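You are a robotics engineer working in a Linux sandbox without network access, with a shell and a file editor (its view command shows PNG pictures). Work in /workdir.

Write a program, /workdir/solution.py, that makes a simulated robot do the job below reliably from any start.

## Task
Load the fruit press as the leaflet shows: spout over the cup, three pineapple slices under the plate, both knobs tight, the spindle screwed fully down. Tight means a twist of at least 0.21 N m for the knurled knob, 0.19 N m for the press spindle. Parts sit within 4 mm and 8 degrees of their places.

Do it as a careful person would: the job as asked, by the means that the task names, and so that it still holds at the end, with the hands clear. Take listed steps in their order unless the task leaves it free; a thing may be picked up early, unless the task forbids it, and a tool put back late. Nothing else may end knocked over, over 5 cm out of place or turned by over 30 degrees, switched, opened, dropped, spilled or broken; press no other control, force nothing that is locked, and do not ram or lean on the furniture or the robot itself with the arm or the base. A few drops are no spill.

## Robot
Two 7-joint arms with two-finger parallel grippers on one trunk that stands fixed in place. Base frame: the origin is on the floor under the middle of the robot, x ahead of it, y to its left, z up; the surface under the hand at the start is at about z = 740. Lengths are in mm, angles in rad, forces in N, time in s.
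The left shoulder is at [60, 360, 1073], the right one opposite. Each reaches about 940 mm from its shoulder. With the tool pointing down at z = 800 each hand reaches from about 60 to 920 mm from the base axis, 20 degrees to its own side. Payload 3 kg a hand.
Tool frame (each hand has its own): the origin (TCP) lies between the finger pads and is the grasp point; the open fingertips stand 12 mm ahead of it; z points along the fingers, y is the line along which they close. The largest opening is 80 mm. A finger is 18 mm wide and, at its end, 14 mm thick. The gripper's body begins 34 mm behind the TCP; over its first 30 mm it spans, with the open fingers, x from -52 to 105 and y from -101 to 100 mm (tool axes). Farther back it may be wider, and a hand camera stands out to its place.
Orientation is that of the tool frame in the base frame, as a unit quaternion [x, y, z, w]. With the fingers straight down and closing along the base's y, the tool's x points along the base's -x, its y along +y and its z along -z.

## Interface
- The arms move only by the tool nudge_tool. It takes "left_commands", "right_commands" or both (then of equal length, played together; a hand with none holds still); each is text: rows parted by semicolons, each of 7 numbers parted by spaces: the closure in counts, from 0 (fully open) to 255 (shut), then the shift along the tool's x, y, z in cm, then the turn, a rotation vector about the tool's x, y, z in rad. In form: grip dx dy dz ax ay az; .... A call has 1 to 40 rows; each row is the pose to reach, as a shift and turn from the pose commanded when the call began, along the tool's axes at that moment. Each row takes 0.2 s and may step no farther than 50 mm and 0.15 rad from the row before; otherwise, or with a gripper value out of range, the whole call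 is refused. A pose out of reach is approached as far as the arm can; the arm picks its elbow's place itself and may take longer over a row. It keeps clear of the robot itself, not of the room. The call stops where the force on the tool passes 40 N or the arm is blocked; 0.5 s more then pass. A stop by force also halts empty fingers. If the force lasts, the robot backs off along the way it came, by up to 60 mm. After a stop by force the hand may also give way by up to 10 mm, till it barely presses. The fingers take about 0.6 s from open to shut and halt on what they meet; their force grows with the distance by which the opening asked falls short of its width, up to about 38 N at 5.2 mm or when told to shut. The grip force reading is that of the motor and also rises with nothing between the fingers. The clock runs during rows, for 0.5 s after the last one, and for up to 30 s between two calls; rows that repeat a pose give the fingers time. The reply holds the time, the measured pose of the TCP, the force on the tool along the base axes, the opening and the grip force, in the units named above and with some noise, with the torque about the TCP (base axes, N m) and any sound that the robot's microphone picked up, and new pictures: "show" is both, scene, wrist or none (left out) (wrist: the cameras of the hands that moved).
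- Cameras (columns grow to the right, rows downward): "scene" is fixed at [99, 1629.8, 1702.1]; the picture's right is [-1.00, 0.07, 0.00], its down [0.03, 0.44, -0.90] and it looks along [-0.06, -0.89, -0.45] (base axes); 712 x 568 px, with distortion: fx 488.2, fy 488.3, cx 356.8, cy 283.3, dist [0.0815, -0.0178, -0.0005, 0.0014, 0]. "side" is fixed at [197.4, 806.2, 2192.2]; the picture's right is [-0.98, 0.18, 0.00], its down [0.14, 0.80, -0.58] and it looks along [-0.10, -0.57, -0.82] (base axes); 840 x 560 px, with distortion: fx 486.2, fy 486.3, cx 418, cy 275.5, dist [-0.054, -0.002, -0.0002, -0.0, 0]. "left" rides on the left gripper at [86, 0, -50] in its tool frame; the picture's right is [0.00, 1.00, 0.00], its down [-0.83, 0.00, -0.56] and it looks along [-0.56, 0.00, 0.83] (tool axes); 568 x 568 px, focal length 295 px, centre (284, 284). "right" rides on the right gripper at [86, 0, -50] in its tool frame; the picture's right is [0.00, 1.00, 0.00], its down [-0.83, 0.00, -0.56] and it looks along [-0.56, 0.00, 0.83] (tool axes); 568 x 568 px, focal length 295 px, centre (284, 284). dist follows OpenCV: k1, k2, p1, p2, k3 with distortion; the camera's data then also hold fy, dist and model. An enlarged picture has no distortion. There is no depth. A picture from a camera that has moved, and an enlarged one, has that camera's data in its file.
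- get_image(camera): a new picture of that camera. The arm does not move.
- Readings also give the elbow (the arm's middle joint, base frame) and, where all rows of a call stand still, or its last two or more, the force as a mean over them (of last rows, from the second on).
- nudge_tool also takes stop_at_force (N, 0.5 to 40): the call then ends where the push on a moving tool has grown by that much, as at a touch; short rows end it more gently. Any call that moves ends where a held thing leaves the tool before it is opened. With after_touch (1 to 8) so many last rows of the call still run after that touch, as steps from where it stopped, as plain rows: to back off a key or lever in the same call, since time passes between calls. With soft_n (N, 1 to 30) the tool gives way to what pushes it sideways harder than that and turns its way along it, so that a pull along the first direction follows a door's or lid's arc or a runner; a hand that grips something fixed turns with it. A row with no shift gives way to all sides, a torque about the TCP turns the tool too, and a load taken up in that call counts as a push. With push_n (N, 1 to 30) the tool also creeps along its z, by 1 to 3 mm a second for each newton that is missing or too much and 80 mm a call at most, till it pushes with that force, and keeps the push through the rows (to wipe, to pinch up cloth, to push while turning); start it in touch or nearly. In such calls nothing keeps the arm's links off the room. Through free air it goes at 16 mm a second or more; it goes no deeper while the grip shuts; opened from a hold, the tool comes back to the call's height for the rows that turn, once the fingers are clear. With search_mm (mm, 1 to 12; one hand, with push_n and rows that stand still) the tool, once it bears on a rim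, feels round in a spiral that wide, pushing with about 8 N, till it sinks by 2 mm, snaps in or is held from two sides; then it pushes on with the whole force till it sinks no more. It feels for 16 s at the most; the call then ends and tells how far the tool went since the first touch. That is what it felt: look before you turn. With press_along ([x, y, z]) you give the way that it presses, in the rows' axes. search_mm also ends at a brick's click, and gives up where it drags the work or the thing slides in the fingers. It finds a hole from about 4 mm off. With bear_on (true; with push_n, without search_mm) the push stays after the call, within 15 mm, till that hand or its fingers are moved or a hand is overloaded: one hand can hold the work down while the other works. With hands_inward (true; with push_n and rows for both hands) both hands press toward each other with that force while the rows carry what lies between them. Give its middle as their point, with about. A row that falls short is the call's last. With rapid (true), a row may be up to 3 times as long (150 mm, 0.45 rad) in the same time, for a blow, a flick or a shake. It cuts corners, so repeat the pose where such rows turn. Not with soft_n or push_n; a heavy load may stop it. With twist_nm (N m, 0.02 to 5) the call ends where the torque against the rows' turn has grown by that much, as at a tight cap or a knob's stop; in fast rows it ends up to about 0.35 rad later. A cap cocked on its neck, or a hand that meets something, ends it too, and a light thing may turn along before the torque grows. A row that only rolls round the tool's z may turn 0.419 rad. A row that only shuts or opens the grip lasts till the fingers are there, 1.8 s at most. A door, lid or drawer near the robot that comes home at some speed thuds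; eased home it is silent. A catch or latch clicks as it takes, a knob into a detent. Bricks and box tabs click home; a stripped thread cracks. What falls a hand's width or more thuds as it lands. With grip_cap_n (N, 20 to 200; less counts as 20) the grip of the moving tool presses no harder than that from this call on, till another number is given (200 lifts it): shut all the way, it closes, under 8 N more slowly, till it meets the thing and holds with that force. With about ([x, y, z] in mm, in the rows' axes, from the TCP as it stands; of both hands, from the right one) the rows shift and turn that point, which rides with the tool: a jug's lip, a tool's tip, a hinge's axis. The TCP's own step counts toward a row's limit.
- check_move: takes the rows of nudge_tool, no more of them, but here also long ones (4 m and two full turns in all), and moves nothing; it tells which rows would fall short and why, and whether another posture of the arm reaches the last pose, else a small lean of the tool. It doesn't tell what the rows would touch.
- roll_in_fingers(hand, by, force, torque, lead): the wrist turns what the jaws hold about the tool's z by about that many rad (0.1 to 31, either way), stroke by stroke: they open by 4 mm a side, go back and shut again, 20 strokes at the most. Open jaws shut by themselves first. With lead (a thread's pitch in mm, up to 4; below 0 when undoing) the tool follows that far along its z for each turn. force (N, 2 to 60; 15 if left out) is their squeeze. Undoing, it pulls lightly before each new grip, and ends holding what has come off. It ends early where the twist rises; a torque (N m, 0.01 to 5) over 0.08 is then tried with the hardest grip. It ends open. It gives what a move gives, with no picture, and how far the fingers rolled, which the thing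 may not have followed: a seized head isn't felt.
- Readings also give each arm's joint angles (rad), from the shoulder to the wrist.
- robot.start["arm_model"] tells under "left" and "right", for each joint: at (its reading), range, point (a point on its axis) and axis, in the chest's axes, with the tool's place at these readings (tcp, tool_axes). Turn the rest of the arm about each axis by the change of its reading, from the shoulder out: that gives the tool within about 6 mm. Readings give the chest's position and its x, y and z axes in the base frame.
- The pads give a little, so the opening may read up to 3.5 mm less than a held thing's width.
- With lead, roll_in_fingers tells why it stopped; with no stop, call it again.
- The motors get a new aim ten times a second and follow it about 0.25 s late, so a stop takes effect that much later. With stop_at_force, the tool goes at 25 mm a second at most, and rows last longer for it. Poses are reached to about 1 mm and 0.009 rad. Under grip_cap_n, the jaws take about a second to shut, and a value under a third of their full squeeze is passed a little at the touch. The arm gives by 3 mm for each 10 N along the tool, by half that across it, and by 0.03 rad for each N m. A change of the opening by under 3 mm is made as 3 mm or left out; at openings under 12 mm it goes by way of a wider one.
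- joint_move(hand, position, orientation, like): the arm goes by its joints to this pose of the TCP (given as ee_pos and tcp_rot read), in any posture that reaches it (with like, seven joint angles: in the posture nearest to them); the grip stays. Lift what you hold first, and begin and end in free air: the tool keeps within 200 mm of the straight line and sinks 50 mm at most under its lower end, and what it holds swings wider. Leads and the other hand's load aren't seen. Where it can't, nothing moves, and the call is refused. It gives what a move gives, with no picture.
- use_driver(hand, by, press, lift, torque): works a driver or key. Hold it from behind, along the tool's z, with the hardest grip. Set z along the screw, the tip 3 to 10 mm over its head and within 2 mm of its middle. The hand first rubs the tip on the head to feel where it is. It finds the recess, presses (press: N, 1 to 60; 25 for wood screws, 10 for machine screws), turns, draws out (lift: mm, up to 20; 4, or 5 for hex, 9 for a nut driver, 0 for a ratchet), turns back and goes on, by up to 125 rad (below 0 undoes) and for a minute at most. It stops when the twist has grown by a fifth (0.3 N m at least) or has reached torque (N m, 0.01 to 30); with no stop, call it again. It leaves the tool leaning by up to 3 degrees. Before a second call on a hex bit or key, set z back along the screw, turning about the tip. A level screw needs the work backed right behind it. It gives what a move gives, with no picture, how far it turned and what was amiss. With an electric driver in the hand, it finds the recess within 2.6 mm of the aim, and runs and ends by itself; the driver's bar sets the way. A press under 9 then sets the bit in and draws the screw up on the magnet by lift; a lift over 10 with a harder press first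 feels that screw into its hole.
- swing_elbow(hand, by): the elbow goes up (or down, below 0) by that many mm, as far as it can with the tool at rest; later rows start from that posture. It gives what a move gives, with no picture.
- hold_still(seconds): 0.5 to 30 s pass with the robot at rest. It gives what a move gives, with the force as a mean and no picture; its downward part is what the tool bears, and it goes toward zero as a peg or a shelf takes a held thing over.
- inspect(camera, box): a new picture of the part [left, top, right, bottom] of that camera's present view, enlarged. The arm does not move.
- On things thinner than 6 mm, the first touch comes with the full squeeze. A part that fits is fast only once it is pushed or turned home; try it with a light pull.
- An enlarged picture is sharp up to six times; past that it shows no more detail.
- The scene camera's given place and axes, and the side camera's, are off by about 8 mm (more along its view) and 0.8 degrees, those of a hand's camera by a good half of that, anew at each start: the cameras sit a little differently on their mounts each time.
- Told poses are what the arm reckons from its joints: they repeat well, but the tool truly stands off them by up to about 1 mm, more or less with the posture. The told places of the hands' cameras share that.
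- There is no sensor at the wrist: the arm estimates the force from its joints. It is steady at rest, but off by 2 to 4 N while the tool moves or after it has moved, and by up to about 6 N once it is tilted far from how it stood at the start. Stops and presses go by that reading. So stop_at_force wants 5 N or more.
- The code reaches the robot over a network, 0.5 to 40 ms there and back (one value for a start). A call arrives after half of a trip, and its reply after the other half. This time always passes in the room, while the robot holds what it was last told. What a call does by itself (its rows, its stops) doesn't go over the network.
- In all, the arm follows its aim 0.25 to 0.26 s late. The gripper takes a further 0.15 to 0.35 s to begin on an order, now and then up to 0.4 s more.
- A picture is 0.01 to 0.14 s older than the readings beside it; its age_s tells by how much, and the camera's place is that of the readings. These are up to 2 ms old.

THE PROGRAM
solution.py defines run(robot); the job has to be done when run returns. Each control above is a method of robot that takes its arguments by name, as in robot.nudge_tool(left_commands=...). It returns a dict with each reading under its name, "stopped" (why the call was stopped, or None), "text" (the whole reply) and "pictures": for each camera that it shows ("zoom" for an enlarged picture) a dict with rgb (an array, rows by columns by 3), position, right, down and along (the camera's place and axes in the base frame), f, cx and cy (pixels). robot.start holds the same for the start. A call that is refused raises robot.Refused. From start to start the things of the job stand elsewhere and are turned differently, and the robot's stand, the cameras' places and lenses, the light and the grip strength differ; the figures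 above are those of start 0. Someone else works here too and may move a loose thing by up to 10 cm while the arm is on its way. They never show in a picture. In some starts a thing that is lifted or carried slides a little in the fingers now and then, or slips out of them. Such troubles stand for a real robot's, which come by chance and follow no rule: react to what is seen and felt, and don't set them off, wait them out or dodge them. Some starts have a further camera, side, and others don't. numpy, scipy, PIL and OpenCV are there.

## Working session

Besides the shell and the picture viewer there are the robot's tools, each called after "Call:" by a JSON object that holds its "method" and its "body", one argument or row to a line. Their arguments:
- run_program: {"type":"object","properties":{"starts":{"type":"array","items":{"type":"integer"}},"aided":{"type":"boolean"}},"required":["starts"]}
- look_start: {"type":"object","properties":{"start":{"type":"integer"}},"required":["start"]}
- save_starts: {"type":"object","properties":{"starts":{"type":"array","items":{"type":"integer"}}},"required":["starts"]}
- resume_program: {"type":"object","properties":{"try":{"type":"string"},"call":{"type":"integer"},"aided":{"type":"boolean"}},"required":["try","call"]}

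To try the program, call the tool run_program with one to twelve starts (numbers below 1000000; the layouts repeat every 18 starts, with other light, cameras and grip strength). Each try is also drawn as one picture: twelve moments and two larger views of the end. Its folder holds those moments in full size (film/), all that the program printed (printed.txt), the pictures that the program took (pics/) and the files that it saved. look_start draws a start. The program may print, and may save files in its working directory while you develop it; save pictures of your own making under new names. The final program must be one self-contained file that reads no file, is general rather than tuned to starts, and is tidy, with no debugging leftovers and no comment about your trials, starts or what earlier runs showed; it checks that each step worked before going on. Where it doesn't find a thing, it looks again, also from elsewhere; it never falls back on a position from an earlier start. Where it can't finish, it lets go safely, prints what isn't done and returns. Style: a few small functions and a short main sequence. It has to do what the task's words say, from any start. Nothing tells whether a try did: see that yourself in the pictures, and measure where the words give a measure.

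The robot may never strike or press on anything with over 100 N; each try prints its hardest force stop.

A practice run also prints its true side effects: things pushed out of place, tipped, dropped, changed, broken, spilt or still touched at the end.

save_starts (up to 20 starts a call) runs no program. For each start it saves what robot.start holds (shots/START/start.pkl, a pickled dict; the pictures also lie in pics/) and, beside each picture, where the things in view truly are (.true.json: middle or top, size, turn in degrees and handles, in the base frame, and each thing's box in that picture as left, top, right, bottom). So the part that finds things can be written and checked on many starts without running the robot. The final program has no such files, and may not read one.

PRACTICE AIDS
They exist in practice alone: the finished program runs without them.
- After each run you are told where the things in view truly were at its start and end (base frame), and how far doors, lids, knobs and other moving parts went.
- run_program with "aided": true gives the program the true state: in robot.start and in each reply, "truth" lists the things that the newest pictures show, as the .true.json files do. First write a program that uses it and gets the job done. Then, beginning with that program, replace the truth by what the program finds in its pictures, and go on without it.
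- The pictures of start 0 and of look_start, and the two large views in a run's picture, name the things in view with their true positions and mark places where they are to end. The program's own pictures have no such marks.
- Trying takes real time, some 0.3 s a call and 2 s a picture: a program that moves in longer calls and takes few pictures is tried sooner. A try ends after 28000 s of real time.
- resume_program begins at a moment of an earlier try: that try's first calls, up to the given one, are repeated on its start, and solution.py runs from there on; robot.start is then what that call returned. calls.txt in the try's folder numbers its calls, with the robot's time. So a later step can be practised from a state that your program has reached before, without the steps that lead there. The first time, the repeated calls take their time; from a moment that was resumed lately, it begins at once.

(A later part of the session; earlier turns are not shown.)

Call:
{"method": "run_program", "body": {
  "starts": [57,58,59,60,61,62,63,64],
  "aided": true
}}

```text
start 57: the program ran to its end; ended at 683 s after 342 calls; force stops 0; side effects: none; picture: runs/025_start57/film.png
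truly, at the start (base frame, mm): fruit press frame middle [670.0, -56.0, 829.0], turned -90.0 degrees; juice cup middle [697.0, 383.0, 760.0], turned -47.0 degrees; spouted juice pan middle [698.0, 157.0, 755.0], turned -90.0 degrees; perforated sleeve middle [735.0, 265.0, 779.0], turned -90.0 degrees; pineapple slice middle [525.0, 375.0, 748.0], turned 171.0 degrees; pineapple slice middle [448.0, 230.0, 748.0], turned 8.0 degrees; pineapple slice middle [573.0, 127.0, 752.0], turned -24.0 degrees; press plate middle [503.0, -438.0, 751.0], turned 92.0 degrees; press crossbar middle [654.0, -302.0, 770.0], turned -89.0 degrees; knurled knob middle [565.0, -197.0, 759.0], turned -83.0 degrees; knurled knob middle [575.0, -354.0, 759.0], turned -124.0 degrees; press spindle middle [601.0, -262.0, 767.0], turned 32.0 degrees; red press tray middle [660.0, 215.0, 745.0], turned -90.0 degrees; press parts board middle [654.0, -302.0, 765.0], turned -89.0 degrees; fruit press leaflet middle [931.0, 8.0, 873.0], turned -91.0 degrees
truly, at the end (base frame, mm): fruit press frame middle [670.0, -56.0, 829.0], turned -90.0 degrees; juice cup middle [608.0, -57.0, 772.0], turned -123.0 degrees; spouted juice pan middle [400.0, -102.0, 751.0], turned 0.0 degrees; perforated sleeve middle [735.0, 265.0, 779.0], turned -90.0 degrees; pineapple slice middle [525.0, 375.0, 748.0], turned 171.0 degrees; pineapple slice middle [448.0, 230.0, 748.0], turned 8.0 degrees; pineapple slice middle [573.0, 124.0, 752.0], turned -27.0 degrees; press plate middle [503.0, -438.0, 751.0], turned 92.0 degrees; press crossbar middle [654.0, -302.0, 770.0], turned -89.0 degrees; knurled knob middle [565.0, -197.0, 759.0], turned -83.0 degrees; knurled knob middle [575.0, -354.0, 759.0],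 turned -124.0 degrees; press spindle middle [601.0, -262.0, 767.0], turned 32.0 degrees; press parts board middle [654.0, -302.0, 765.0], turned -89.0 degrees
cup: test drop; trying again
pan: test drop; trying again
Stopped: can't find the pan. Not done: pan, sleeve, slices, plate, crossbar, knobs, spindle.

start 58: the program ran to its end; ended at 944 s after 527 calls; force stops 0; side effects: none; picture: runs/025_start58/film.png
truly, at the start (base frame, mm): fruit press frame middle [598.0, -50.0, 829.0], turned -91.0 degrees; juice cup middle [721.0, 377.0, 760.0], turned 75.0 degrees; spouted juice pan middle [662.0, 140.0, 755.0], turned -89.0 degrees; perforated sleeve middle [697.0, 248.0, 779.0], turned -89.0 degrees; pineapple slice middle [549.0, 281.0, 752.0], turned -89.0 degrees; pineapple slice middle [392.0, 233.0, 748.0], turned 16.0 degrees; pineapple slice middle [553.0, 109.0, 752.0], turned 11.0 degrees; press plate middle [460.0, -340.0, 757.0], turned 38.0 degrees; press crossbar middle [596.0, -314.0, 770.0], turned -86.0 degrees; knurled knob middle [721.0, -321.0, 749.0], turned 27.0 degrees; knurled knob middle [471.0, -441.0, 754.0], turned -80.0 degrees; press spindle middle [672.0, -234.0, 767.0], turned -118.0 degrees; red press tray middle [623.0, 197.0, 745.0], turned -89.0 degrees; press parts board middle [596.0, -314.0, 765.0], turned -86.0 degrees; fruit press leaflet middle [859.0, -120.0, 873.0], turned -90.0 degrees
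truly, at the end (base frame, mm): fruit press frame middle [598.0, -50.0, 829.0], turned -91.0 degrees; juice cup middle [537.0, -50.0, 772.0], turned 71.0 degrees; spouted juice pan middle [372.0, -118.0, 751.0], turned -150.0 degrees; perforated sleeve middle [697.0, 250.0, 779.0], turned -89.0 degrees; pineapple slice middle [549.0, 284.0, 752.0], turned -89.0 degrees; pineapple slice middle [392.0, 233.0, 748.0], turned 16.0 degrees; pineapple slice middle [552.0, 111.0, 752.0], turned 11.0 degrees; press plate middle [460.0, -340.0, 757.0], turned 38.0 degrees; press crossbar middle [596.0, -314.0, 770.0], turned -86.0 degrees; knurled knob middle [721.0, -321.0, 749.0], turned 27.0 degrees; knurled knob middle [471.0, -441.0, 754.0], turned -80.0 degrees; press spindle middle [672.0, -234.0, 767.0], turned -118.0 degrees; press parts board middle [596.0, -314.0, 765.0], turned -86.0 degrees
cup: test drop; trying again
pan: test drop; trying again
pan: the fingers missed it; trying again
pan: it is not where it was; trying again
pan: something is in the way; trying again
pan: something is in the way; trying again
pan: something is in the way; trying again
pan: something is in the way; trying again
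pan: something is in the way; trying again
pan: something is in the way; trying again
Stopped: the pan is not in place. Not done: pan, sleeve, slices, plate, crossbar, knobs, spindle.

start 59: the program ran to its end; ended at 1290 s after 687 calls; force stops 0; side effects: none; picture: runs/025_start59/film.png
truly, at the start (base frame, mm): fruit press frame middle [601.0, -215.0, 829.0], turned -93.0 degrees; juice cup middle [603.0, 140.0, 764.0], turned 179.0 degrees; spouted juice pan middle [646.0, -17.0, 755.0], turned -94.0 degrees; perforated sleeve middle [692.0, 88.0, 779.0], turned -94.0 degrees; pineapple slice middle [502.0, 232.0, 748.0], turned -31.0 degrees; pineapple slice middle [541.0, 49.0, 752.0], turned -44.0 degrees; pineapple slice middle [535.0, -37.0, 752.0], turned 6.0 degrees; press plate middle [470.0, -518.0, 757.0], turned -88.0 degrees; press crossbar middle [607.0, -470.0, 770.0], turned -89.0 degrees; knurled knob middle [725.0, -379.0, 753.0], turned 144.0 degrees; knurled knob middle [556.0, -585.0, 759.0], turned -127.0 degrees; press spindle middle [701.0, -537.0, 767.0], turned 63.0 degrees; red press tray middle [613.0, 43.0, 745.0], turned -94.0 degrees; press parts board middle [607.0, -470.0, 765.0], turned -89.0 degrees
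truly, at the end (base frame, mm): fruit press frame middle [601.0, -215.0, 829.0], turned -93.0 degrees; juice cup middle [538.0, -212.0, 772.0], turned 175.0 degrees; spouted juice pan middle [617.0, -212.0, 807.0], turned -102.0 degrees; perforated sleeve middle [630.0, -214.0, 835.0], turned -94.0 degrees; pineapple slice middle [632.0, -214.0, 846.0], turned -44.0 degrees; pineapple slice middle [629.0, -212.0, 829.0], turned -79.0 degrees; pineapple slice middle [631.0, -216.0, 812.0], turned -30.0 degrees; press plate middle [631.0, -213.0, 866.0], turned -65.0 degrees; press crossbar middle [555.0, -260.0, 796.0], turned -97.0 degrees; knurled knob middle [734.0, -379.0, 754.0], turned 91.0 degrees; knurled knob middle [563.0, -601.0, 759.0], turned -124.0 degrees; press spindle middle [695.0, -537.0, 767.0], turned 124.0 degrees; press parts board middle [605.0, -486.0, 765.0], turned -85.0 degrees
cup: test drop; trying again
cup: it slipped out; trying again
slice: the fingers missed it; trying again
crossbar: something near it has been moved; trying again
crossbar: test drop; trying again
Stopped: can't find the crossbar. Not done: crossbar, knobs, spindle.

start 60: the program ran to its end; ended at 1082 s after 636 calls; force stops 0; side effects: none; picture: runs/025_start60/film.png
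truly, at the start (base frame, mm): fruit press frame middle [717.0, -3.0, 829.0], turned 174.0 degrees; juice cup middle [704.0, 332.0, 764.0], turned -157.0 degrees; spouted juice pan middle [756.0, 204.0, 755.0], turned -91.0 degrees; perforated sleeve middle [770.0, 434.0, 775.0], turned 59.0 degrees; pineapple slice middle [546.0, 274.0, 748.0], turned -171.0 degrees; pineapple slice middle [545.0, 397.0, 748.0], turned -158.0 degrees; pineapple slice middle [633.0, 171.0, 752.0], turned 143.0 degrees; press plate middle [609.0, -287.0, 761.0], turned 87.0 degrees; press crossbar middle [700.0, -255.0, 770.0], turned -90.0 degrees; knurled knob middle [784.0, -327.0, 759.0], turned -142.0 degrees; knurled knob middle [675.0, -386.0, 751.0], turned 49.0 degrees; press spindle middle [807.0, -220.0, 762.0], turned -81.0 degrees; red press tray middle [720.0, 263.0, 745.0], turned -91.0 degrees; press parts board middle [700.0, -255.0, 765.0], turned -90.0 degrees
truly, at the end (base frame, mm): fruit press frame middle [717.0, -3.0, 829.0], turned 174.0 degrees; juice cup middle [723.0, 58.0, 772.0], turned 178.0 degrees; spouted juice pan middle [715.0, -18.0, 807.0], turned 173.0 degrees; perforated sleeve middle [715.0, -34.0, 835.0], turned -155.0 degrees; pineapple slice middle [716.0, -31.0, 829.0], turned -169.0 degrees; pineapple slice middle [714.0, -34.0, 846.0], turned -174.0 degrees; pineapple slice middle [714.0, -34.0, 812.0], turned 165.0 degrees; press plate middle [644.0, -170.0, 761.0], turned 81.0 degrees; press crossbar middle [700.0, -255.0, 770.0], turned -90.0 degrees; knurled knob middle [784.0, -327.0, 759.0], turned -142.0 degrees; knurled knob middle [675.0, -386.0, 751.0], turned 49.0 degrees; press spindle middle [807.0, -220.0, 762.0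], turned -81.0 degrees
cup: test drop; trying again
pan: test drop; trying again
pan: it is not where it was; trying again
sleeve: test drop; trying again
plate: test drop; trying again
Stopped: there is no way to take the plate. Not done: plate, crossbar, knobs, spindle.

start 61: the program ran to its end; ended at 814 s after 500 calls; force stops 0; side effects: none; picture: runs/025_start61/film.png
truly, at the start (base frame, mm): fruit press frame middle [632.0, -151.0, 829.0], turned 90.0 degrees; juice cup middle [682.0, 189.0, 764.0], turned -89.0 degrees; spouted juice pan middle [707.0, 41.0, 755.0], turned -89.0 degrees; perforated sleeve middle [743.0, 150.0, 779.0], turned -89.0 degrees; pineapple slice middle [439.0, 136.0, 748.0], turned 165.0 degrees; pineapple slice middle [596.0, 98.0, 752.0], turned -39.0 degrees; pineapple slice middle [598.0, 12.0, 752.0], turned 11.0 degrees; press plate middle [573.0, -398.0, 761.0], turned 131.0 degrees; press crossbar middle [664.0, -403.0, 770.0], turned -93.0 degrees; knurled knob middle [755.0, -333.0, 759.0], turned -55.0 degrees; knurled knob middle [568.0, -541.0, 749.0], turned -28.0 degrees; press spindle middle [795.0, -454.0, 762.0], turned 24.0 degrees; press parts board middle [664.0, -403.0, 765.0], turned -93.0 degrees; red press tray middle [668.0, 99.0, 745.0], turned -89.0 degrees
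truly, at the end (base frame, mm): fruit press frame middle [632.0, -151.0, 829.0], turned 90.0 degrees; juice cup middle [388.0, -117.0, 765.0], turned 148.0 degrees; spouted juice pan middle [707.0, 42.0, 755.0], turned -89.0 degrees; perforated sleeve middle [743.0, 150.0, 779.0], turned -89.0 degrees; pineapple slice middle [439.0, 136.0, 748.0], turned 165.0 degrees; pineapple slice middle [596.0, 98.0, 752.0], turned -39.0 degrees; pineapple slice middle [598.0, 12.0, 752.0], turned 11.0 degrees; press plate middle [573.0, -398.0, 761.0], turned 131.0 degrees; press crossbar middle [664.0, -403.0, 770.0], turned -93.0 degrees; knurled knob middle [755.0, -333.0, 759.0], turned -55.0 degrees; knurled knob middle [568.0, -541.0, 749.0], turned -28.0 degrees; press spindle middle [795.0, -454.0, 762.0], turned 24.0 degrees; press parts board middle [664.0, -403.0, 765.0], turned -93.0 degrees
cup: test drop; trying again
cup: the fingers missed it; trying again
cup: the fingers missed it; trying again
cup: the fingers missed it; trying again
cup: the fingers missed it; trying again
cup: the fingers missed it; trying again
cup: the fingers missed it; trying again
cup: the fingers missed it; trying again
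cup: the fingers missed it; trying again
Stopped: the cup is not in place. Not done: cup, pan, sleeve, slices, plate, crossbar, knobs, spindle.

start 62: the program ran to its end; ended at 2546 s after 1228 calls; force stops 0; side effects: none; picture: runs/025_start62/film.png
truly, at the start (base frame, mm): fruit press frame middle [600.0, -50.0, 829.0], turned -90.0 degrees; juice cup middle [681.0, 295.0, 764.0], turned -43.0 degrees; spouted juice pan middle [647.0, 157.0, 755.0], turned -90.0 degrees; perforated sleeve middle [672.0, 384.0, 775.0], turned -87.0 degrees; pineapple slice middle [557.0, 292.0, 752.0], turned -157.0 degrees; pineapple slice middle [366.0, 317.0, 748.0], turned -103.0 degrees; pineapple slice middle [538.0, 129.0, 752.0], turned 10.0 degrees; press plate middle [532.0, -451.0, 757.0], turned -123.0 degrees; press crossbar middle [596.0, -309.0, 770.0], turned -92.0 degrees; knurled knob middle [720.0, -191.0, 751.0], turned -62.0 degrees; knurled knob middle [433.0, -400.0, 749.0], turned 178.0 degrees; press spindle middle [544.0, -205.0, 765.0], turned 88.0 degrees; red press tray middle [610.0, 215.0, 745.0], turned -90.0 degrees; press parts board middle [596.0, -309.0, 765.0], turned -92.0 degrees; fruit press leaflet middle [871.0, -66.0, 873.0], turned -91.0 degrees
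truly, at the end (base frame, mm): fruit press frame middle [600.0, -50.0, 829.0], turned -90.0 degrees; juice cup middle [537.0, -50.0, 772.0], turned -17.0 degrees; spouted juice pan middle [616.0, -50.0, 807.0], turned -90.0 degrees; perforated sleeve middle [630.0, -51.0, 835.0], turned 50.0 degrees; pineapple slice middle [629.0, -54.0, 829.0], turned 177.0 degrees; pineapple slice middle [628.0, -48.0, 846.0], turned -115.0 degrees; pineapple slice middle [629.0, -51.0, 812.0], turned -6.0 degrees; press plate middle [631.0, -51.0, 866.0], turned 28.0 degrees; press crossbar middle [630.0, -50.0, 902.0], turned -90.0 degrees; knurled knob middle [630.0, 18.0, 915.0], turned 11.0 degrees; knurled knob middle [630.0, -118.0, 915.0], turned 106.0 degrees; press spindle middle [520.0, -193.0, 762.0], turned 159.0 degrees; press parts board middle [596.0, -309.0, 765.0], turned -92.0 degrees
sleeve: stopped in row 6 (left hand): the held thing left the tool; the commanded pose is now the measured one; trying again
plate: test drop; trying again
knob: test drop; trying again
knob: test drop; trying again
knob: the fingers missed it; trying again
Stopped: can't find the spindle. Not done: spindle.

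start 63: the program ran to its end; ended at 3133 s after 1782 calls; force stops 0; side effects: press knob1 on the floor; press yoke was dropped, not set down; press pan was dropped, not set down; press basket was dropped, not set down; picture: runs/025_start63/film.png
truly, at the start (base frame, mm): fruit press frame middle [604.0, -150.0, 829.0], turned -90.0 degrees; juice cup middle [673.0, 269.0, 760.0], turned -114.0 degrees; spouted juice pan middle [647.0, 57.0, 755.0], turned -90.0 degrees; perforated sleeve middle [685.0, 165.0, 779.0], turned -90.0 degrees; pineapple slice middle [555.0, 195.0, 752.0], turned 100.0 degrees; pineapple slice middle [577.0, 285.0, 748.0], turned 169.0 degrees; pineapple slice middle [528.0, 60.0, 752.0], turned -16.0 degrees; press plate middle [434.0, -446.0, 751.0], turned -147.0 degrees; press crossbar middle [618.0, -404.0, 770.0], turned -83.0 degrees; knurled knob middle [524.0, -373.0, 759.0], turned 154.0 degrees; knurled knob middle [563.0, -525.0, 759.0], turned -128.0 degrees; press spindle middle [671.0, -351.0, 767.0], turned -131.0 degrees; press parts board middle [618.0, -404.0, 765.0], turned -83.0 degrees; fruit press leaflet middle [864.0, -167.0, 873.0], turned -91.0 degrees; red press tray middle [610.0, 115.0, 745.0], turned -90.0 degrees
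truly, at the end (base frame, mm): fruit press frame middle [604.0, -150.0, 829.0], turned -90.0 degrees; juice cup middle [542.0, -151.0, 772.0], turned -132.0 degrees; spouted juice pan middle [619.0, -150.0, 807.0], turned -90.0 degrees; perforated sleeve middle [633.0, -150.0, 835.0], turned -70.0 degrees; pineapple slice middle [632.0, -149.0, 829.0], turned 104.0 degrees; pineapple slice middle [633.0, -148.0, 846.0], turned 170.0 degrees; pineapple slice middle [633.0, -150.0, 812.0], turned -36.0 degrees; press plate middle [632.0, -150.0, 866.0], turned -121.0 degrees; press crossbar middle [633.0, -149.0, 902.0], turned -90.0 degrees; knurled knob middle [634.0, -81.0, 915.0], turned 170.0 degrees; knurled knob middle [-58.0, -1785.0, 9.0], turned 97.0 degrees; press spindle middle [671.0, -351.0, 767.0], turned -131.0 degrees; press parts board middle [618.0, -404.0, 765.0], turned -83.0 degrees
cup: test drop; trying again
pan: test drop; trying again
sleeve: test drop; trying again
crossbar: something near it has been moved; trying again
crossbar: something near it has been moved; trying again
crossbar: test drop; trying again
knob: it is not where it was; trying again
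knob: test drop; trying again
knob: it is not where it was; trying again
knob: it is not where it was; trying again
knob: it is not where it was; trying again
knob: stopped in row 4 (left hand): the held thing left the tool; the commanded pose is now the measured one; trying again
knob: it is not where it was; trying again
knob: stopped in row 4 (right hand): the held thing left the tool; the commanded pose is now the measured one; trying again
Stopped: can't find the knob. Not done: knobs, spindle.

start 64: the program ran to its end; ended at 589 s after 361 calls; force stops 0; side effects: none; picture: runs/025_start64/film.png
truly, at the start (base frame, mm): fruit press frame middle [667.0, -108.0, 829.0], turned -83.0 degrees; juice cup middle [677.0, 331.0, 760.0], turned -55.0 degrees; spouted juice pan middle [700.0, 105.0, 755.0], turned -90.0 degrees; perforated sleeve middle [738.0, 213.0, 779.0], turned -90.0 degrees; pineapple slice middle [584.0, 168.0, 752.0], turned 5.0 degrees; pineapple slice middle [478.0, 154.0, 748.0], turned -93.0 degrees; pineapple slice middle [591.0, 77.0, 752.0], turned 10.0 degrees; press plate middle [502.0, -347.0, 751.0], turned -4.0 degrees; press crossbar middle [650.0, -355.0, 770.0], turned -90.0 degrees; knurled knob middle [754.0, -260.0, 759.0], turned -163.0 degrees; knurled knob middle [578.0, -350.0, 759.0], turned 107.0 degrees; press spindle middle [809.0, -347.0, 757.0], turned 2.0 degrees; red press tray middle [663.0, 163.0, 745.0], turned -90.0 degrees; press parts board middle [650.0, -355.0, 765.0], turned -90.0 degrees; fruit press leaflet middle [922.0, -159.0, 873.0], turned -88.0 degrees
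truly, at the end (base frame, mm): fruit press frame middle [667.0, -108.0, 829.0], turned -83.0 degrees; juice cup middle [606.0, -115.0, 772.0], turned -17.0 degrees; spouted juice pan middle [683.0, -107.0, 807.0], turned -84.0 degrees; perforated sleeve middle [778.0, 22.0, 781.0], turned 25.0 degrees; pineapple slice middle [584.0, 168.0, 752.0], turned 5.0 degrees; pineapple slice middle [478.0, 154.0, 748.0], turned -93.0 degrees; pineapple slice middle [591.0, 77.0, 752.0], turned 10.0 degrees; press plate middle [502.0, -347.0, 751.0], turned -4.0 degrees; press crossbar middle [650.0, -355.0, 770.0], turned -90.0 degrees; knurled knob middle [754.0, -260.0, 759.0], turned -163.0 degrees; knurled knob middle [578.0, -350.0, 759.0], turned 107.0 degrees; press spindle middle [809.0, -347.0, 757.0], turned 2.0 degrees; press parts board middle [650.0, -355.0, 765.0], turned -90.0 degrees
cup: test drop; trying again
pan: test drop; trying again
sleeve: test drop; trying again
Stopped: can't find the sleeve. Not done: sleeve, slices, plate, crossbar, knobs, spindle.
```

```bash
cd /workdir
f(){ echo "== $1"; awk -v a=$2 -v b=$3 '$1>=a&&$1<=b' runs/025_start$1/log.txt | grep -v -E "track frame|unw|stop |hold same|no plan|seat " | tr -s ' ' | sed 's/ moved.*scores//' | cut -c1-${4:-140}; }; f 57 $(grep "DROP pan" runs/025_start57/log.txt | awk '{print $1}') 999 | grep -v -E "track (slice|sleeve|knob|spindle|cross)" | head -32;  f 58 $(grep "DROP pan" runs/025_start58/log.txt | awk '{print $1}') 400 | grep -v -E "track (slice|sleeve|knob|spindle|cross)" | head -40
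```

```text
== 57
 178 264 DROP pan 0.58 [641.6 51. 948. ]
 178 264 RETRY pan test drop
 188 276 track pan 0.01 [706.6 52.6 943.9] t0.2 [err [ 17.5 -61.6 184.8] t176] [0.01]
 188 276 guess pan 0.72 [688.8 117. 758.2] t177.7 [err [-0. 0.3 -1. ] t176]
 194 288 track pan 0.64 [689.1 117.2 759.9] t176.8 [err [0.3 0.5 0.7] t176] [0.64]
 194 288 guess pan 0.37 [597.9 136.7 771.7] t174.4 [err [-88.4 31. 12. ] t176]
 194 288 guess pan 0.71 [689.3 117.2 758.3] t176.1 [err [ 0.5 0.4 -1.3] t176]
 200 315 guess pan 0.80 [689. 116.8 757.8] t175.6 [err [ 0.2 0. -1.1] t176]
 200 315 guess pan 0.36 [598.3 139.4 772.5] t179.0 [err [-70.6 38.1 13.3] t176]
 200 315 guess pan 0.81 [689. 116.8 759. ] t175.2 [err [ 0.2 0. -0. ] t176]
 246 404 guess pan 0.70 [691.5 117.2 755.8] t175.8 [err [ 2.7 0.5 -3.2] t176]
 246 404 guess pan 0.33 [ 984.9 -542.6 751.9] t2.3 [err [ 320.8 -647.6 -7.6] t176]
 246 404 guess pan 0.72 [689.2 116.5 760.8] t175.2 [err [0.3 0.1 1.1] t176]
 261 468 track cup 0.99 [609.2 -56.1 772.6] t0.0 [err [1.2 0.9 0.7] t0] [0.9, 0.99]
 264 483 plan left cost 4.6 room 8 w 22.85178259137726 pick [613.4 104.1 773.3 0. -0. 0. 0. ] put [399.6 -38.1 767.6 0. 0. 0. -90. ] 2
 268 489 sight pan 0.57 [688.6 116.7 759.5] t176.8 [err [-0.2 0.1 0.4] t176] moved [-0.5 -0.5 -0.4]
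 272 497 grip 20.7
 288 525 track pan 0.24 [ 410.7 -116.5 752.1] t176.4 [err [ 8. -0.7 0.9] t180] [0.24]
 288 525 guess pan 0.60 [ 399.4 -116.8 749.8] t180.0 [err [-0.7 -0.7 -1.2] t180]
 288 525 guess pan 0.27 [ 556.9 -188.8 769.3] t0.9 [err [170.5 -83.4 18.4] t180]
 288 525 guess pan 0.60 [ 399.3 -117.1 749.5] t179.9 [err [-0.8 -1. -1.5] t180]
 288 525 guess pan 0.43 [ 285.8 -139.8 785.7] t135.3 [err [-111.8 -24.2 37. ] t180]
 295 560 guess pan 0.77 [ 401.7 -117.2 752.5] t176.7 [err [ 1.6 -1.1 1.3] t180]
 295 560 guess pan 0.37 [584.1 -87.8 803.6] t178.9 [err [193.3 3.6 52.8] t180]
 295 560 guess pan 0.75 [ 401.3 -117.7 751.6] t176.0 [err [ 1.2 -1.6 0. ] t180]
 341 649 guess pan 0.74 [ 401.5 -117. 752.2] t178.1 [err [ 1.5 -0.9 1.2] t180]
 341 649 guess pan 0.31 [ 983.1 -542.5 751.9] t0.3 [err [ 591.8 -429.4 0.9] t180]
 341 649 guess pan 0.74 [ 401.5 -117. 752.2] t178.2 [err [ 1.5 -0.9 1.3] t180]
 341 649 FAILED can't find the pan
 342 683 END
== 58
 170 256 DROP pan 1.08 [564.4 -16.7 947.7]
 170 256 RETRY pan test drop
 180 271 track pan -0.01 [627.7 -17.9 944.8] t0.6 [err [ 75.6 -38.6 174.7] t31] [-0.01]
 180 271 guess pan 0.27 [693.8 106.8 755.2] t180.0 [err [169.9 86.1 -14.8] t31]
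 180 271 guess pan 0.22 [ 559.2 -130.1 764.8] t178.1 [err [ 11.4 -141. -5.6] t31]
 180 271 guess pan 0.75 [551.8 21.7 775.4] t30.8 [err [ 0.3 -0.4 1.7] t31]
 188 314 track pan 0.79 [552.5 22.1 774.4] t30.1 [err [1. 0.1 0.7] t31] [0.79]
 201 332 guess spindle 0.39 [ 687.9 -203.9 777.7] t73.4 [err [2. 0.6 1. ] t72]
 201 332 guess spindle 0.24 [681.2 -55.7 835.3] t64.6 [err [-21.4 179.9 53.7] t72]
 201 332 guess spindle 0.39 [ 688.2 -204.1 777.7] t74.6 [err [-0.6 1.7 1.6] t72]
 201 332 guess spindle 0.23 [694.6 -45.4 814.1] t149.2 [err [ 23. 206. 76.3] t72]
 208 361 track cup 0.99 [536.5 -50.6 772.8] t0.0 [err [ 0.5 0.4 -0.1] t1] [0.9, 0.99]
 226 379 plan left cost 2.0 room 8 w 23.216152673687816 pick [475.7 21.7 756.3 -10. -17.3 0. -30. ] put [340.2 -72.8 763.3 6.4 -13.8 0. -92.
 230 386 sight pan 0.80 [552.9 22.1 774.4] t30.1 [err [1.4 0.1 0.7] t31] moved [ 0.6 -0.1 -0. ]
 234 396 grip 0.0
 234 396 RETRY pan the fingers missed it
 243 407 track pan 0.21 [552.2 22.9 776.1] t152.7 [err [-11.5 -16.1 15.1] t2] [0.21]
 243 407 guess pan 0.52 [567. 38.3 768.9] t3.1 [err [-0.3 4.8 5.7] t2]
 250 428 track pan 0.54 [567.8 33.1 768.6] t3.8 [err [ 0.5 -0.3 5.2] t2] [0.54]
 250 428 guess pan 0.27 [677.4 121.4 753.7] t177.1 [err [129.3 105.2 -8.6] t2]
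 250 428 guess pan 0.68 [568.5 33.9 762.5] t8.2 [err [ 1. 1.1 -0.6] t2]
 250 428 guess pan 0.59 [ 545.9 -143.2 769.3] t148.7 [err [ 4.9 -167.4 8.7] t2]
 256 465 track pan 0.02 [ 547.6 -143.9 769.2] t148.7 [err [ -7.7 -185. -0.9] t2] [0.02]
 264 484 guess pan 0.66 [567.7 36.5 765.9] t4.9 [err [0.3 3.5 3.3] t2]
 264 484 guess pan 0.26 [684.8 124.6 755.3] t179.2 [err [143.1 102.4 -7.8] t2]
 264 484 guess pan 0.63 [566. 35. 767.7] t8.6 [err [-1.2 1.6 2.9] t2]
 264 484 guess pan 0.58 [633.6 94.6 793.3] t103.5 [err [92.8 64.4 25.4] t2]
 271 526 track pan 0.44 [637.1 98.4 791.6] t104.9 [err [94.4 67.3 20.5] t2] [0.44]
 318 594 guess pan 0.39 [564.7 37.6 770.4] t178.1 [err [-2.5 3.9 7.6] t2]
 318 594 guess pan 0.00 [ 387.2 -745.7 751.3] t179.8 [err [-164.9 -788.6 -11.7] t2]
 318 594 guess pan 0.79 [567.9 32.6 763.4] t3.6 [err [ 0.3 -0.1 0.5] t2]
 318 594 guess pan 0.39 [513.9 141.7 791.8] t88.5 [err [-39.9 104.8 17.2] t2]
 356 650 plan right cost 3.6 room 3 w 21 pick [506.9 13.2 773.4 3.5 -21.4 0. 18.8] put [564.9 -49.1 814. -0.4 -20. 0. -1.1] 9
 360 656 sight pan 0.34 [564.7 29.1 767.8] t3.7 [err [-2.7 -4.2 4.4] t2] moved [-3.1 -3.9 -0.8]
 360 656 RETRY pan it is not where it was
 367 668 track pan 0.73 [568. 33.7 765.4] t3.3 [err [0.7 0.1 1.9] t2] [0.73]
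 375 673 plan left cost 18.8 room 3 w 21 pick [ 507.4 12.9 766.7 11.7 -40.5 0. -160.1] put [ 564.9 -48.9 811.2 -0.8 -40. 0. -181.1] 32
 379 681 sight pan 0.74 [567.7 33.1 763.1] t3.3 [err [ 0.3 -0.3 -0.4] t2] moved [-0.4 -0.5 -2.3]
 383 690 RETRY pan something is in the way
```

```bash
cd /workdir && ls && wc -l src/* && cat build.sh && cat src/a_head.py src/b_shapes.py
```

```text
build.sh
dev
pics
runs
shots
solution.py
src
start0
summ.py
   78 src/a_head.py
  173 src/b_shapes.py
  359 src/c_vision.py
  149 src/d_arm.py
  669 src/e_job.py
   52 src/f_dev.py
 1480 total
#!/bin/sh
# build.sh [final]
cd /workdir
if [ "$1" = final ]; then cat src/[a-e]_*.py | grep -v '# dev$' > solution.py; else cat src/[a-f]_*.py > solution.py; fi
python3 -c "import solution" && wc -l solution.py
"""Load the fruit press: cup, pan, sleeve, three slices, plate, crossbar, two knobs, spindle.

Lengths are in mm, poses are 4 x 4 matrices in the base frame. Every thing is modelled as a few
prisms, which serve both to fit it to the hand cameras' pictures and to keep the hands off it.
"""
import contextlib
import functools
import itertools
from typing import NamedTuple, Sequence

import cv2
import numpy as np
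from scipy.optimize import least_squares
from scipy.spatial.transform import Rotation

X, Y, Z = np.eye(3)
DOWN = np.diag([-1., 1, -1, 1])             # fingers down, camera on the robot's side
CAMERA = np.array([86., 0, -50])            # the hand camera's nominal place in the tool frame


class Failed(Exception):
    """A step that can't be done."""


class Retry(Exception):
    """A step that went wrong and is worth another try."""


# ---------------------------------------------------------------- poses

def shift(*xyz):
    T = np.eye(4)
    T[:3, 3] = np.hstack(xyz)
    return T


def turn(axis, degrees):
    T = np.eye(4)
    T[:3, :3] = Rotation.from_rotvec(np.multiply(axis, degrees), degrees=True).as_matrix()
    return T


def rotvec(T):
    return Rotation.from_matrix(T[:3, :3]).as_rotvec(degrees=True)


def carry(T, points):
    return points @ T[:3, :3].T + T[:3, 3]


def unit(v):
    return v / (norm(v, axis=-1, keepdims=True) + 1e-12)


def swing(a, b):
    """The smallest turn that takes direction a to direction b, as a rotation vector."""
    return unit(np.cross(a, b) + 1e-9 * X) * np.degrees(np.arccos(np.clip(a @ b, -1, 1)))


def tilt(T):
    return norm(swing(Z, T[:3, 2]))


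def bearing(v):
    return np.degrees(np.arctan2(v[1], v[0]))


def at_height(T, z):
    return shift(0, 0, z - T[2, 3]) @ T


def level(T, point=np.zeros(3)):
    """The pose set upright by a turn about a point of its own."""
    pivot = carry(T, point)
    return shift(pivot) @ turn(swing(T[:3, 2], Z), 1) @ shift(-pivot) @ T


inv, norm = np.linalg.inv, np.linalg.norm


# ---------------------------------------------------------------- shapes

class Prism:
    """The hull of some circles (x, y, radius), from height low to high; flat ones are mere outlines."""

    def __init__(self, low, high, *circles, bore=0):
        ring = np.exp(2j * np.pi * (np.arange(40) + .5) / 40)
        spots = np.concatenate([x + 1j * y + r * ring for x, y, r in circles])
        corners = spots[cv2.convexHull(np.float32(np.c_[spots.real, spots.imag]), returnPoints=False)[:, 0]]
        sides = np.roll(corners, -1) - corners
        self.low, self.high, self.circles, self.bore = low, high, circles, bore
        self.corners = np.c_[corners.real, corners.imag, 0 * sides.real]
        self.normals = np.r_[unit(np.c_[sides.imag, -sides.real, 0 * sides.real]), [Z, -Z]]
        self.limits = np.r_[(self.normals[:-2] * self.corners).sum(1), high, -low]
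        run = np.r_[0, np.cumsum(abs(sides))]
        line = np.interp(np.linspace(0, run[-1], int(5 * run[-1] ** .5), False), run, np.r_[corners, corners[0]])
        ahead = (np.roll(line, -1) - np.roll(line, 1)) / 2
        rings = [(line, z) for z in {low, high}] + ([(bore * line / abs(line), high)] if bore else [])
        self.points = np.vstack([np.c_[ring.real, ring.imag, 0 * ring.real + z] for ring, z in rings])
        self.tangents = np.tile(np.c_[ahead.real, ahead.imag, 0 * line.real], (len(rings), 1))

    def placed(self, T):
        """A copy at the upright pose T; only one that stays on the axis keeps its bore."""
        circles = [(*carry(T, np.array([x, y, 0]))[:2], r) for x, y, r in self.circles]
        return Prism(self.low + T[2, 3], self.high + T[2, 3], *circles, bore=self.bore * (norm(T[:2, 3]) < 5))

    def sides(self, eye):
        """Points on the two upright lines of the silhouette, each with its tangent."""
        facing = self.normals[:-2] @ eye > self.limits[:-2]
        heights, step = np.linspace(self.low, self.high, int(3 * (self.high - self.low) ** .5), False, True)
        points = (self.corners[facing != np.roll(facing, 1), None] + np.outer(heights + step / 2, Z)).reshape(-1, 3)
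        return np.c_[points, 0 * points + step * Z]

    def entry(self, starts, ways, margin):
        """How far the rays run till they meet the prism, grown by the margin."""
        rate = ways @ self.normals.T + 1e-9
        t = (self.limits + margin - starts @ self.normals.T) / rate
        near, far = np.where(rate < 0, t, 0).max(1), np.where(rate > 0, t, np.inf).min(1)
        met = near < far
        if self.bore:
            met &= np.max([np.hypot(*(starts + d[:, None] * ways).T[:2]) for d in (near, far)], 0) > self.bore - margin
        return np.where(met, near, np.inf)


def disc(low, high, radius, x=0, y=0, bore=0):
    return Prism(low, high, (x, y, radius), bore=bore)


def block(low, high, xs, ys, radius=.5):
    inner = lambda a, b: (min(a, b) + radius, max(a, b) - radius)
    return Prism(low, high, *[(x, y, radius) for x in inner(*xs) for y in inner(*ys)])


class Grip(NamedTuple):
    """Where the fingers shut (along that pose's y), on what width, how much higher they may, and from which
    sides. In a rough grip the thing may turn, so that the width that they find can't be foretold."""
    pose: np.ndarray
    width: float
    slack: float
    ways: Sequence = range(0, 180, 15)
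    rough: bool = False

    @property
    def release(self):
        return min(self.width + (24 if self.rough else 7), 80)

    def holds(self, width, tolerance):
        return width > .7 if self.rough else abs(width - self.width) <= tolerance


class Kind:
    """A sort of thing. Its key point has the colour; `period` is the turn after which it looks the same
    (0: round). `rests` are the tilts at which it lies on a table and `releases` those at which to put it
    down there, the best first. It counts as seen from the score `least` on."""

    def __init__(self, name, prisms, key=(0, 0, 0), colour=None, period=0, rests=(0,), releases=(), grips=(), least=.5):
        self.name, self.prisms, self.key, self.colour = name, prisms, np.array(key, float), colour
        self.period, self.rests, self.grips, self.least = period, rests, grips, least
        self.releases = releases or rests
        self.points = np.vstack([p.points for p in prisms])
        self.tangents = np.vstack([p.tangents for p in prisms])
        self.solids = [p for p in prisms if p.high > p.low]
        self.middle = (self.points.min(0) + self.points.max(0)) / 2
        self.size = norm(self.points - self.middle, axis=1).max()


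class Thing:
    def __init__(self, kind, pose):
        self.kind, self.pose, self.score, self.grip, self.alarms = kind, pose, 0, None, 0

    @property
    def key(self):
        return carry(self.pose, self.kind.key)

    @property
    def points(self):
        return carry(self.pose, self.kind.points)

    def flipped(self, T):
        return Thing(self.kind, self.pose @ shift(self.kind.middle) @ T @ shift(-self.kind.middle))

    def settle(self):
        """Take a slight tilt for noise; a round thing gets its x axis along its tilt."""
        if tilt(self.pose) > 95 and 180 not in self.kind.rests:         # its two ends are alike
            self.pose = self.flipped(turn(Y, 180)).pose
        if tilt(self.pose) < (7 if self.kind is KNOB else 3):
            self.pose = level(self.pose, self.kind.key)
        if not self.kind.period:
            self.pose = shift(self.pose[:3, 3]) @ turn(Z, bearing(self.pose[:3, 2])) @ turn(Y, tilt(self.pose))

    def entry(self, starts, ways, margin=0):
        starts, ways = carry(inv(self.pose), starts), np.broadcast_to(ways @ self.pose[:3, :3], starts.shape)
        near = norm(np.cross(self.kind.middle - starts, ways), axis=1) < self.kind.size + 2 * abs(margin)
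        out = np.full(len(starts), np.inf)
        if near.any():
            out[near] = np.min([p.entry(starts[near], ways[near], margin) for p in self.kind.solids], 0)
        return out


def entry(things, starts, ways, margin=0):
    return np.min([np.full(len(starts), np.inf)] + [t.entry(starts, ways, margin) for t in things], 0)


BOTH = (-1, 1)
FRAME = Kind('frame', [
    Prism(0, 11, *[(s * x, y, r) for s in BOTH for x, y, r in ((90.5, -29, 4), (78.3, 44.6, 16), (65, 58.5, 16), (34, -118, 16))]),
    disc(12, 51, 47), disc(51, 55.7, 58), disc(12, 17.7, 29.5, y=-92), disc(17.7, 17.7, 26.4, y=-92),
    *[disc(56, 64, 3.5, 54 * np.cos(a), 54 * np.sin(a)) for a in np.radians([45, 135, 240, 300])],
    *[p for s in BOTH for p in (disc(12, 23, 10, 68 * s), disc(23, 152, 7, 68 * s), disc(152, 176.5, 4, 68 * s))]],
    (0, 0, 56), 'green', 360, least=.33)
TRAY = Kind('tray', [block(0, 4, (-128, 128), (-118, 118), 14), block(10, 10, (-130, 130), (-120, 120), 14)],
            (0, 0, 4), 'red', 180)
BOARD = Kind('board', [block(0, 10, (-120, 120), (-110, 110)), block(10, 50, (-21, 21), (53, 95), 2),
                       disc(50, 50, 7.8, y=74), *[block(10, 20, (s * 35, s * 45), (-24, 24)) for s in BOTH]],
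             (0, -60, 10), 'wood', 360, least=.35)
CUP = Kind('cup', [disc(0, 38, 23.6), disc(38, 40.3, 26.3, bore=23.5)], (0, 0, 20),
           rests=(0, 87, 180), releases=(0, 15, 87),
           grips=[Grip(shift(36 * Z), 51, 8), Grip(shift(18 * Z), 47.5, 6)])
PAN = Kind('pan', [disc(0, 22, 50, bore=47), disc(0, 4, 47), disc(8, 8, 29), block(0, 12.5, (-10.6, 10.6), (-78, -49))],
           (0, 0, 11), period=360, rests=(0, 180), releases=(0, 30, 55),
           grips=[Grip(shift(0, -64, 14) @ turn(Z, 90), 21, 4, [0]), Grip(shift(0, -66, 4) @ turn(Z, 90), 21, 4, [0])])
SLEEVE = Kind('sleeve', [disc(0, 70, 35.2, bore=32.2), disc(0, 0, 32.2)], (0, 0, 35), rests=(0, 90), releases=(0, 15, 90),
              grips=[Grip(shift(64 * Z), 70, 8)])
SLICE = Kind('slice', [disc(0, 16.5, 28.3), disc(16.6, 16.6, 7.3)], (0, 0, 16.5), 'yellow',
             grips=[Grip(shift(20 * Z), 54, 3)])
PLATE = Kind('plate', [disc(0, 4, 31), disc(5, 22, 11)], (0, 0, 4),
             rests=(0, 11, 138, 180), releases=(0, 30, 55, 138, 120, 180),
             grips=[Grip(shift(22 * Z), 21, 4), Grip(shift(2 * Z), 62, 5)])
BAR = Kind('crossbar', [Prism(0, 13.8, (70, 0, 14), (-76.7, 6.7, 7.3), (-76.7, -6.7, 7.3)),
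                        disc(14, 19.8, 13.5, bore=9.1), *[disc(14, 14, 4.7, 68 * s) for s in BOTH]],
           (36, 0, 14), 'green', 360, rests=(0, 90, 180), releases=(0, 30, 55),
           grips=[Grip(shift(14 * Z), 28, 5, [0]), *[Grip(shift(60 * s, 0, 7), 28, 5, [0]) for s in BOTH]])
KNOB = Kind('knob', [disc(0, 7, 9), disc(7, 17.2, 14.6), disc(18, 18, 4.1), disc(0, 0, 4.1)], (0, 0, 12.5), 'dark',
            rests=(0, 53, 90, 180), releases=(0, 20, 53, 73, 90, 110, 180), least=.45,
            grips=[Grip(shift(13 * Z), 29, 11)])
SPINDLE = Kind('spindle', [disc(0, 13, 5.7), disc(13, 62, 7), disc(62, 70, 11), disc(70, 87, 26), disc(88, 90, 7)],
               (0, 0, 79), 'red', rests=(72, 65, 79, 180), least=.32,
               grips=[Grip(shift(79 * Z), 53, 9), Grip(shift(46 * Z), 14, 6), Grip(shift(36 * Z), 14, 6),
                      Grip(shift(25, 0, 78.5) @ turn(Y, 90) @ turn(Z, 90), 17.5, 3, range(120, 241, 15))])

BODY = Kind('gripper', [block(-60, -34, (-24, 24), (-101, 101)), block(-112, -60, (-32, 32), (-103, 103)),
                        block(-81, -45, (-52, -30), (-17, 17)), block(-82, -49, (75, 111), (-14, 14)),
                        block(-100, -68, (30, 80), (-8, 8)), block(-160, -118, (-35, 35), (-93, -40)), disc(-280, -112, 50)])
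WRIST = Kind('wrist', [disc(-65, 65, 70)])


@functools.cache
def hand(width):
    fingers = [block(low, high, (-x, x), (s * (width / 2 + inner), s * (width / 2 + outer))) for s in BOTH
               for low, high, x, inner, outer in ((-6, 12, 9, 0, 14), (-15, -6, 10, 5, 21), (-34, -15, 11, 12, 31))]
    return Kind('hand', fingers + [block(-45, -34, (-21, 21), (-100, 100))])
```

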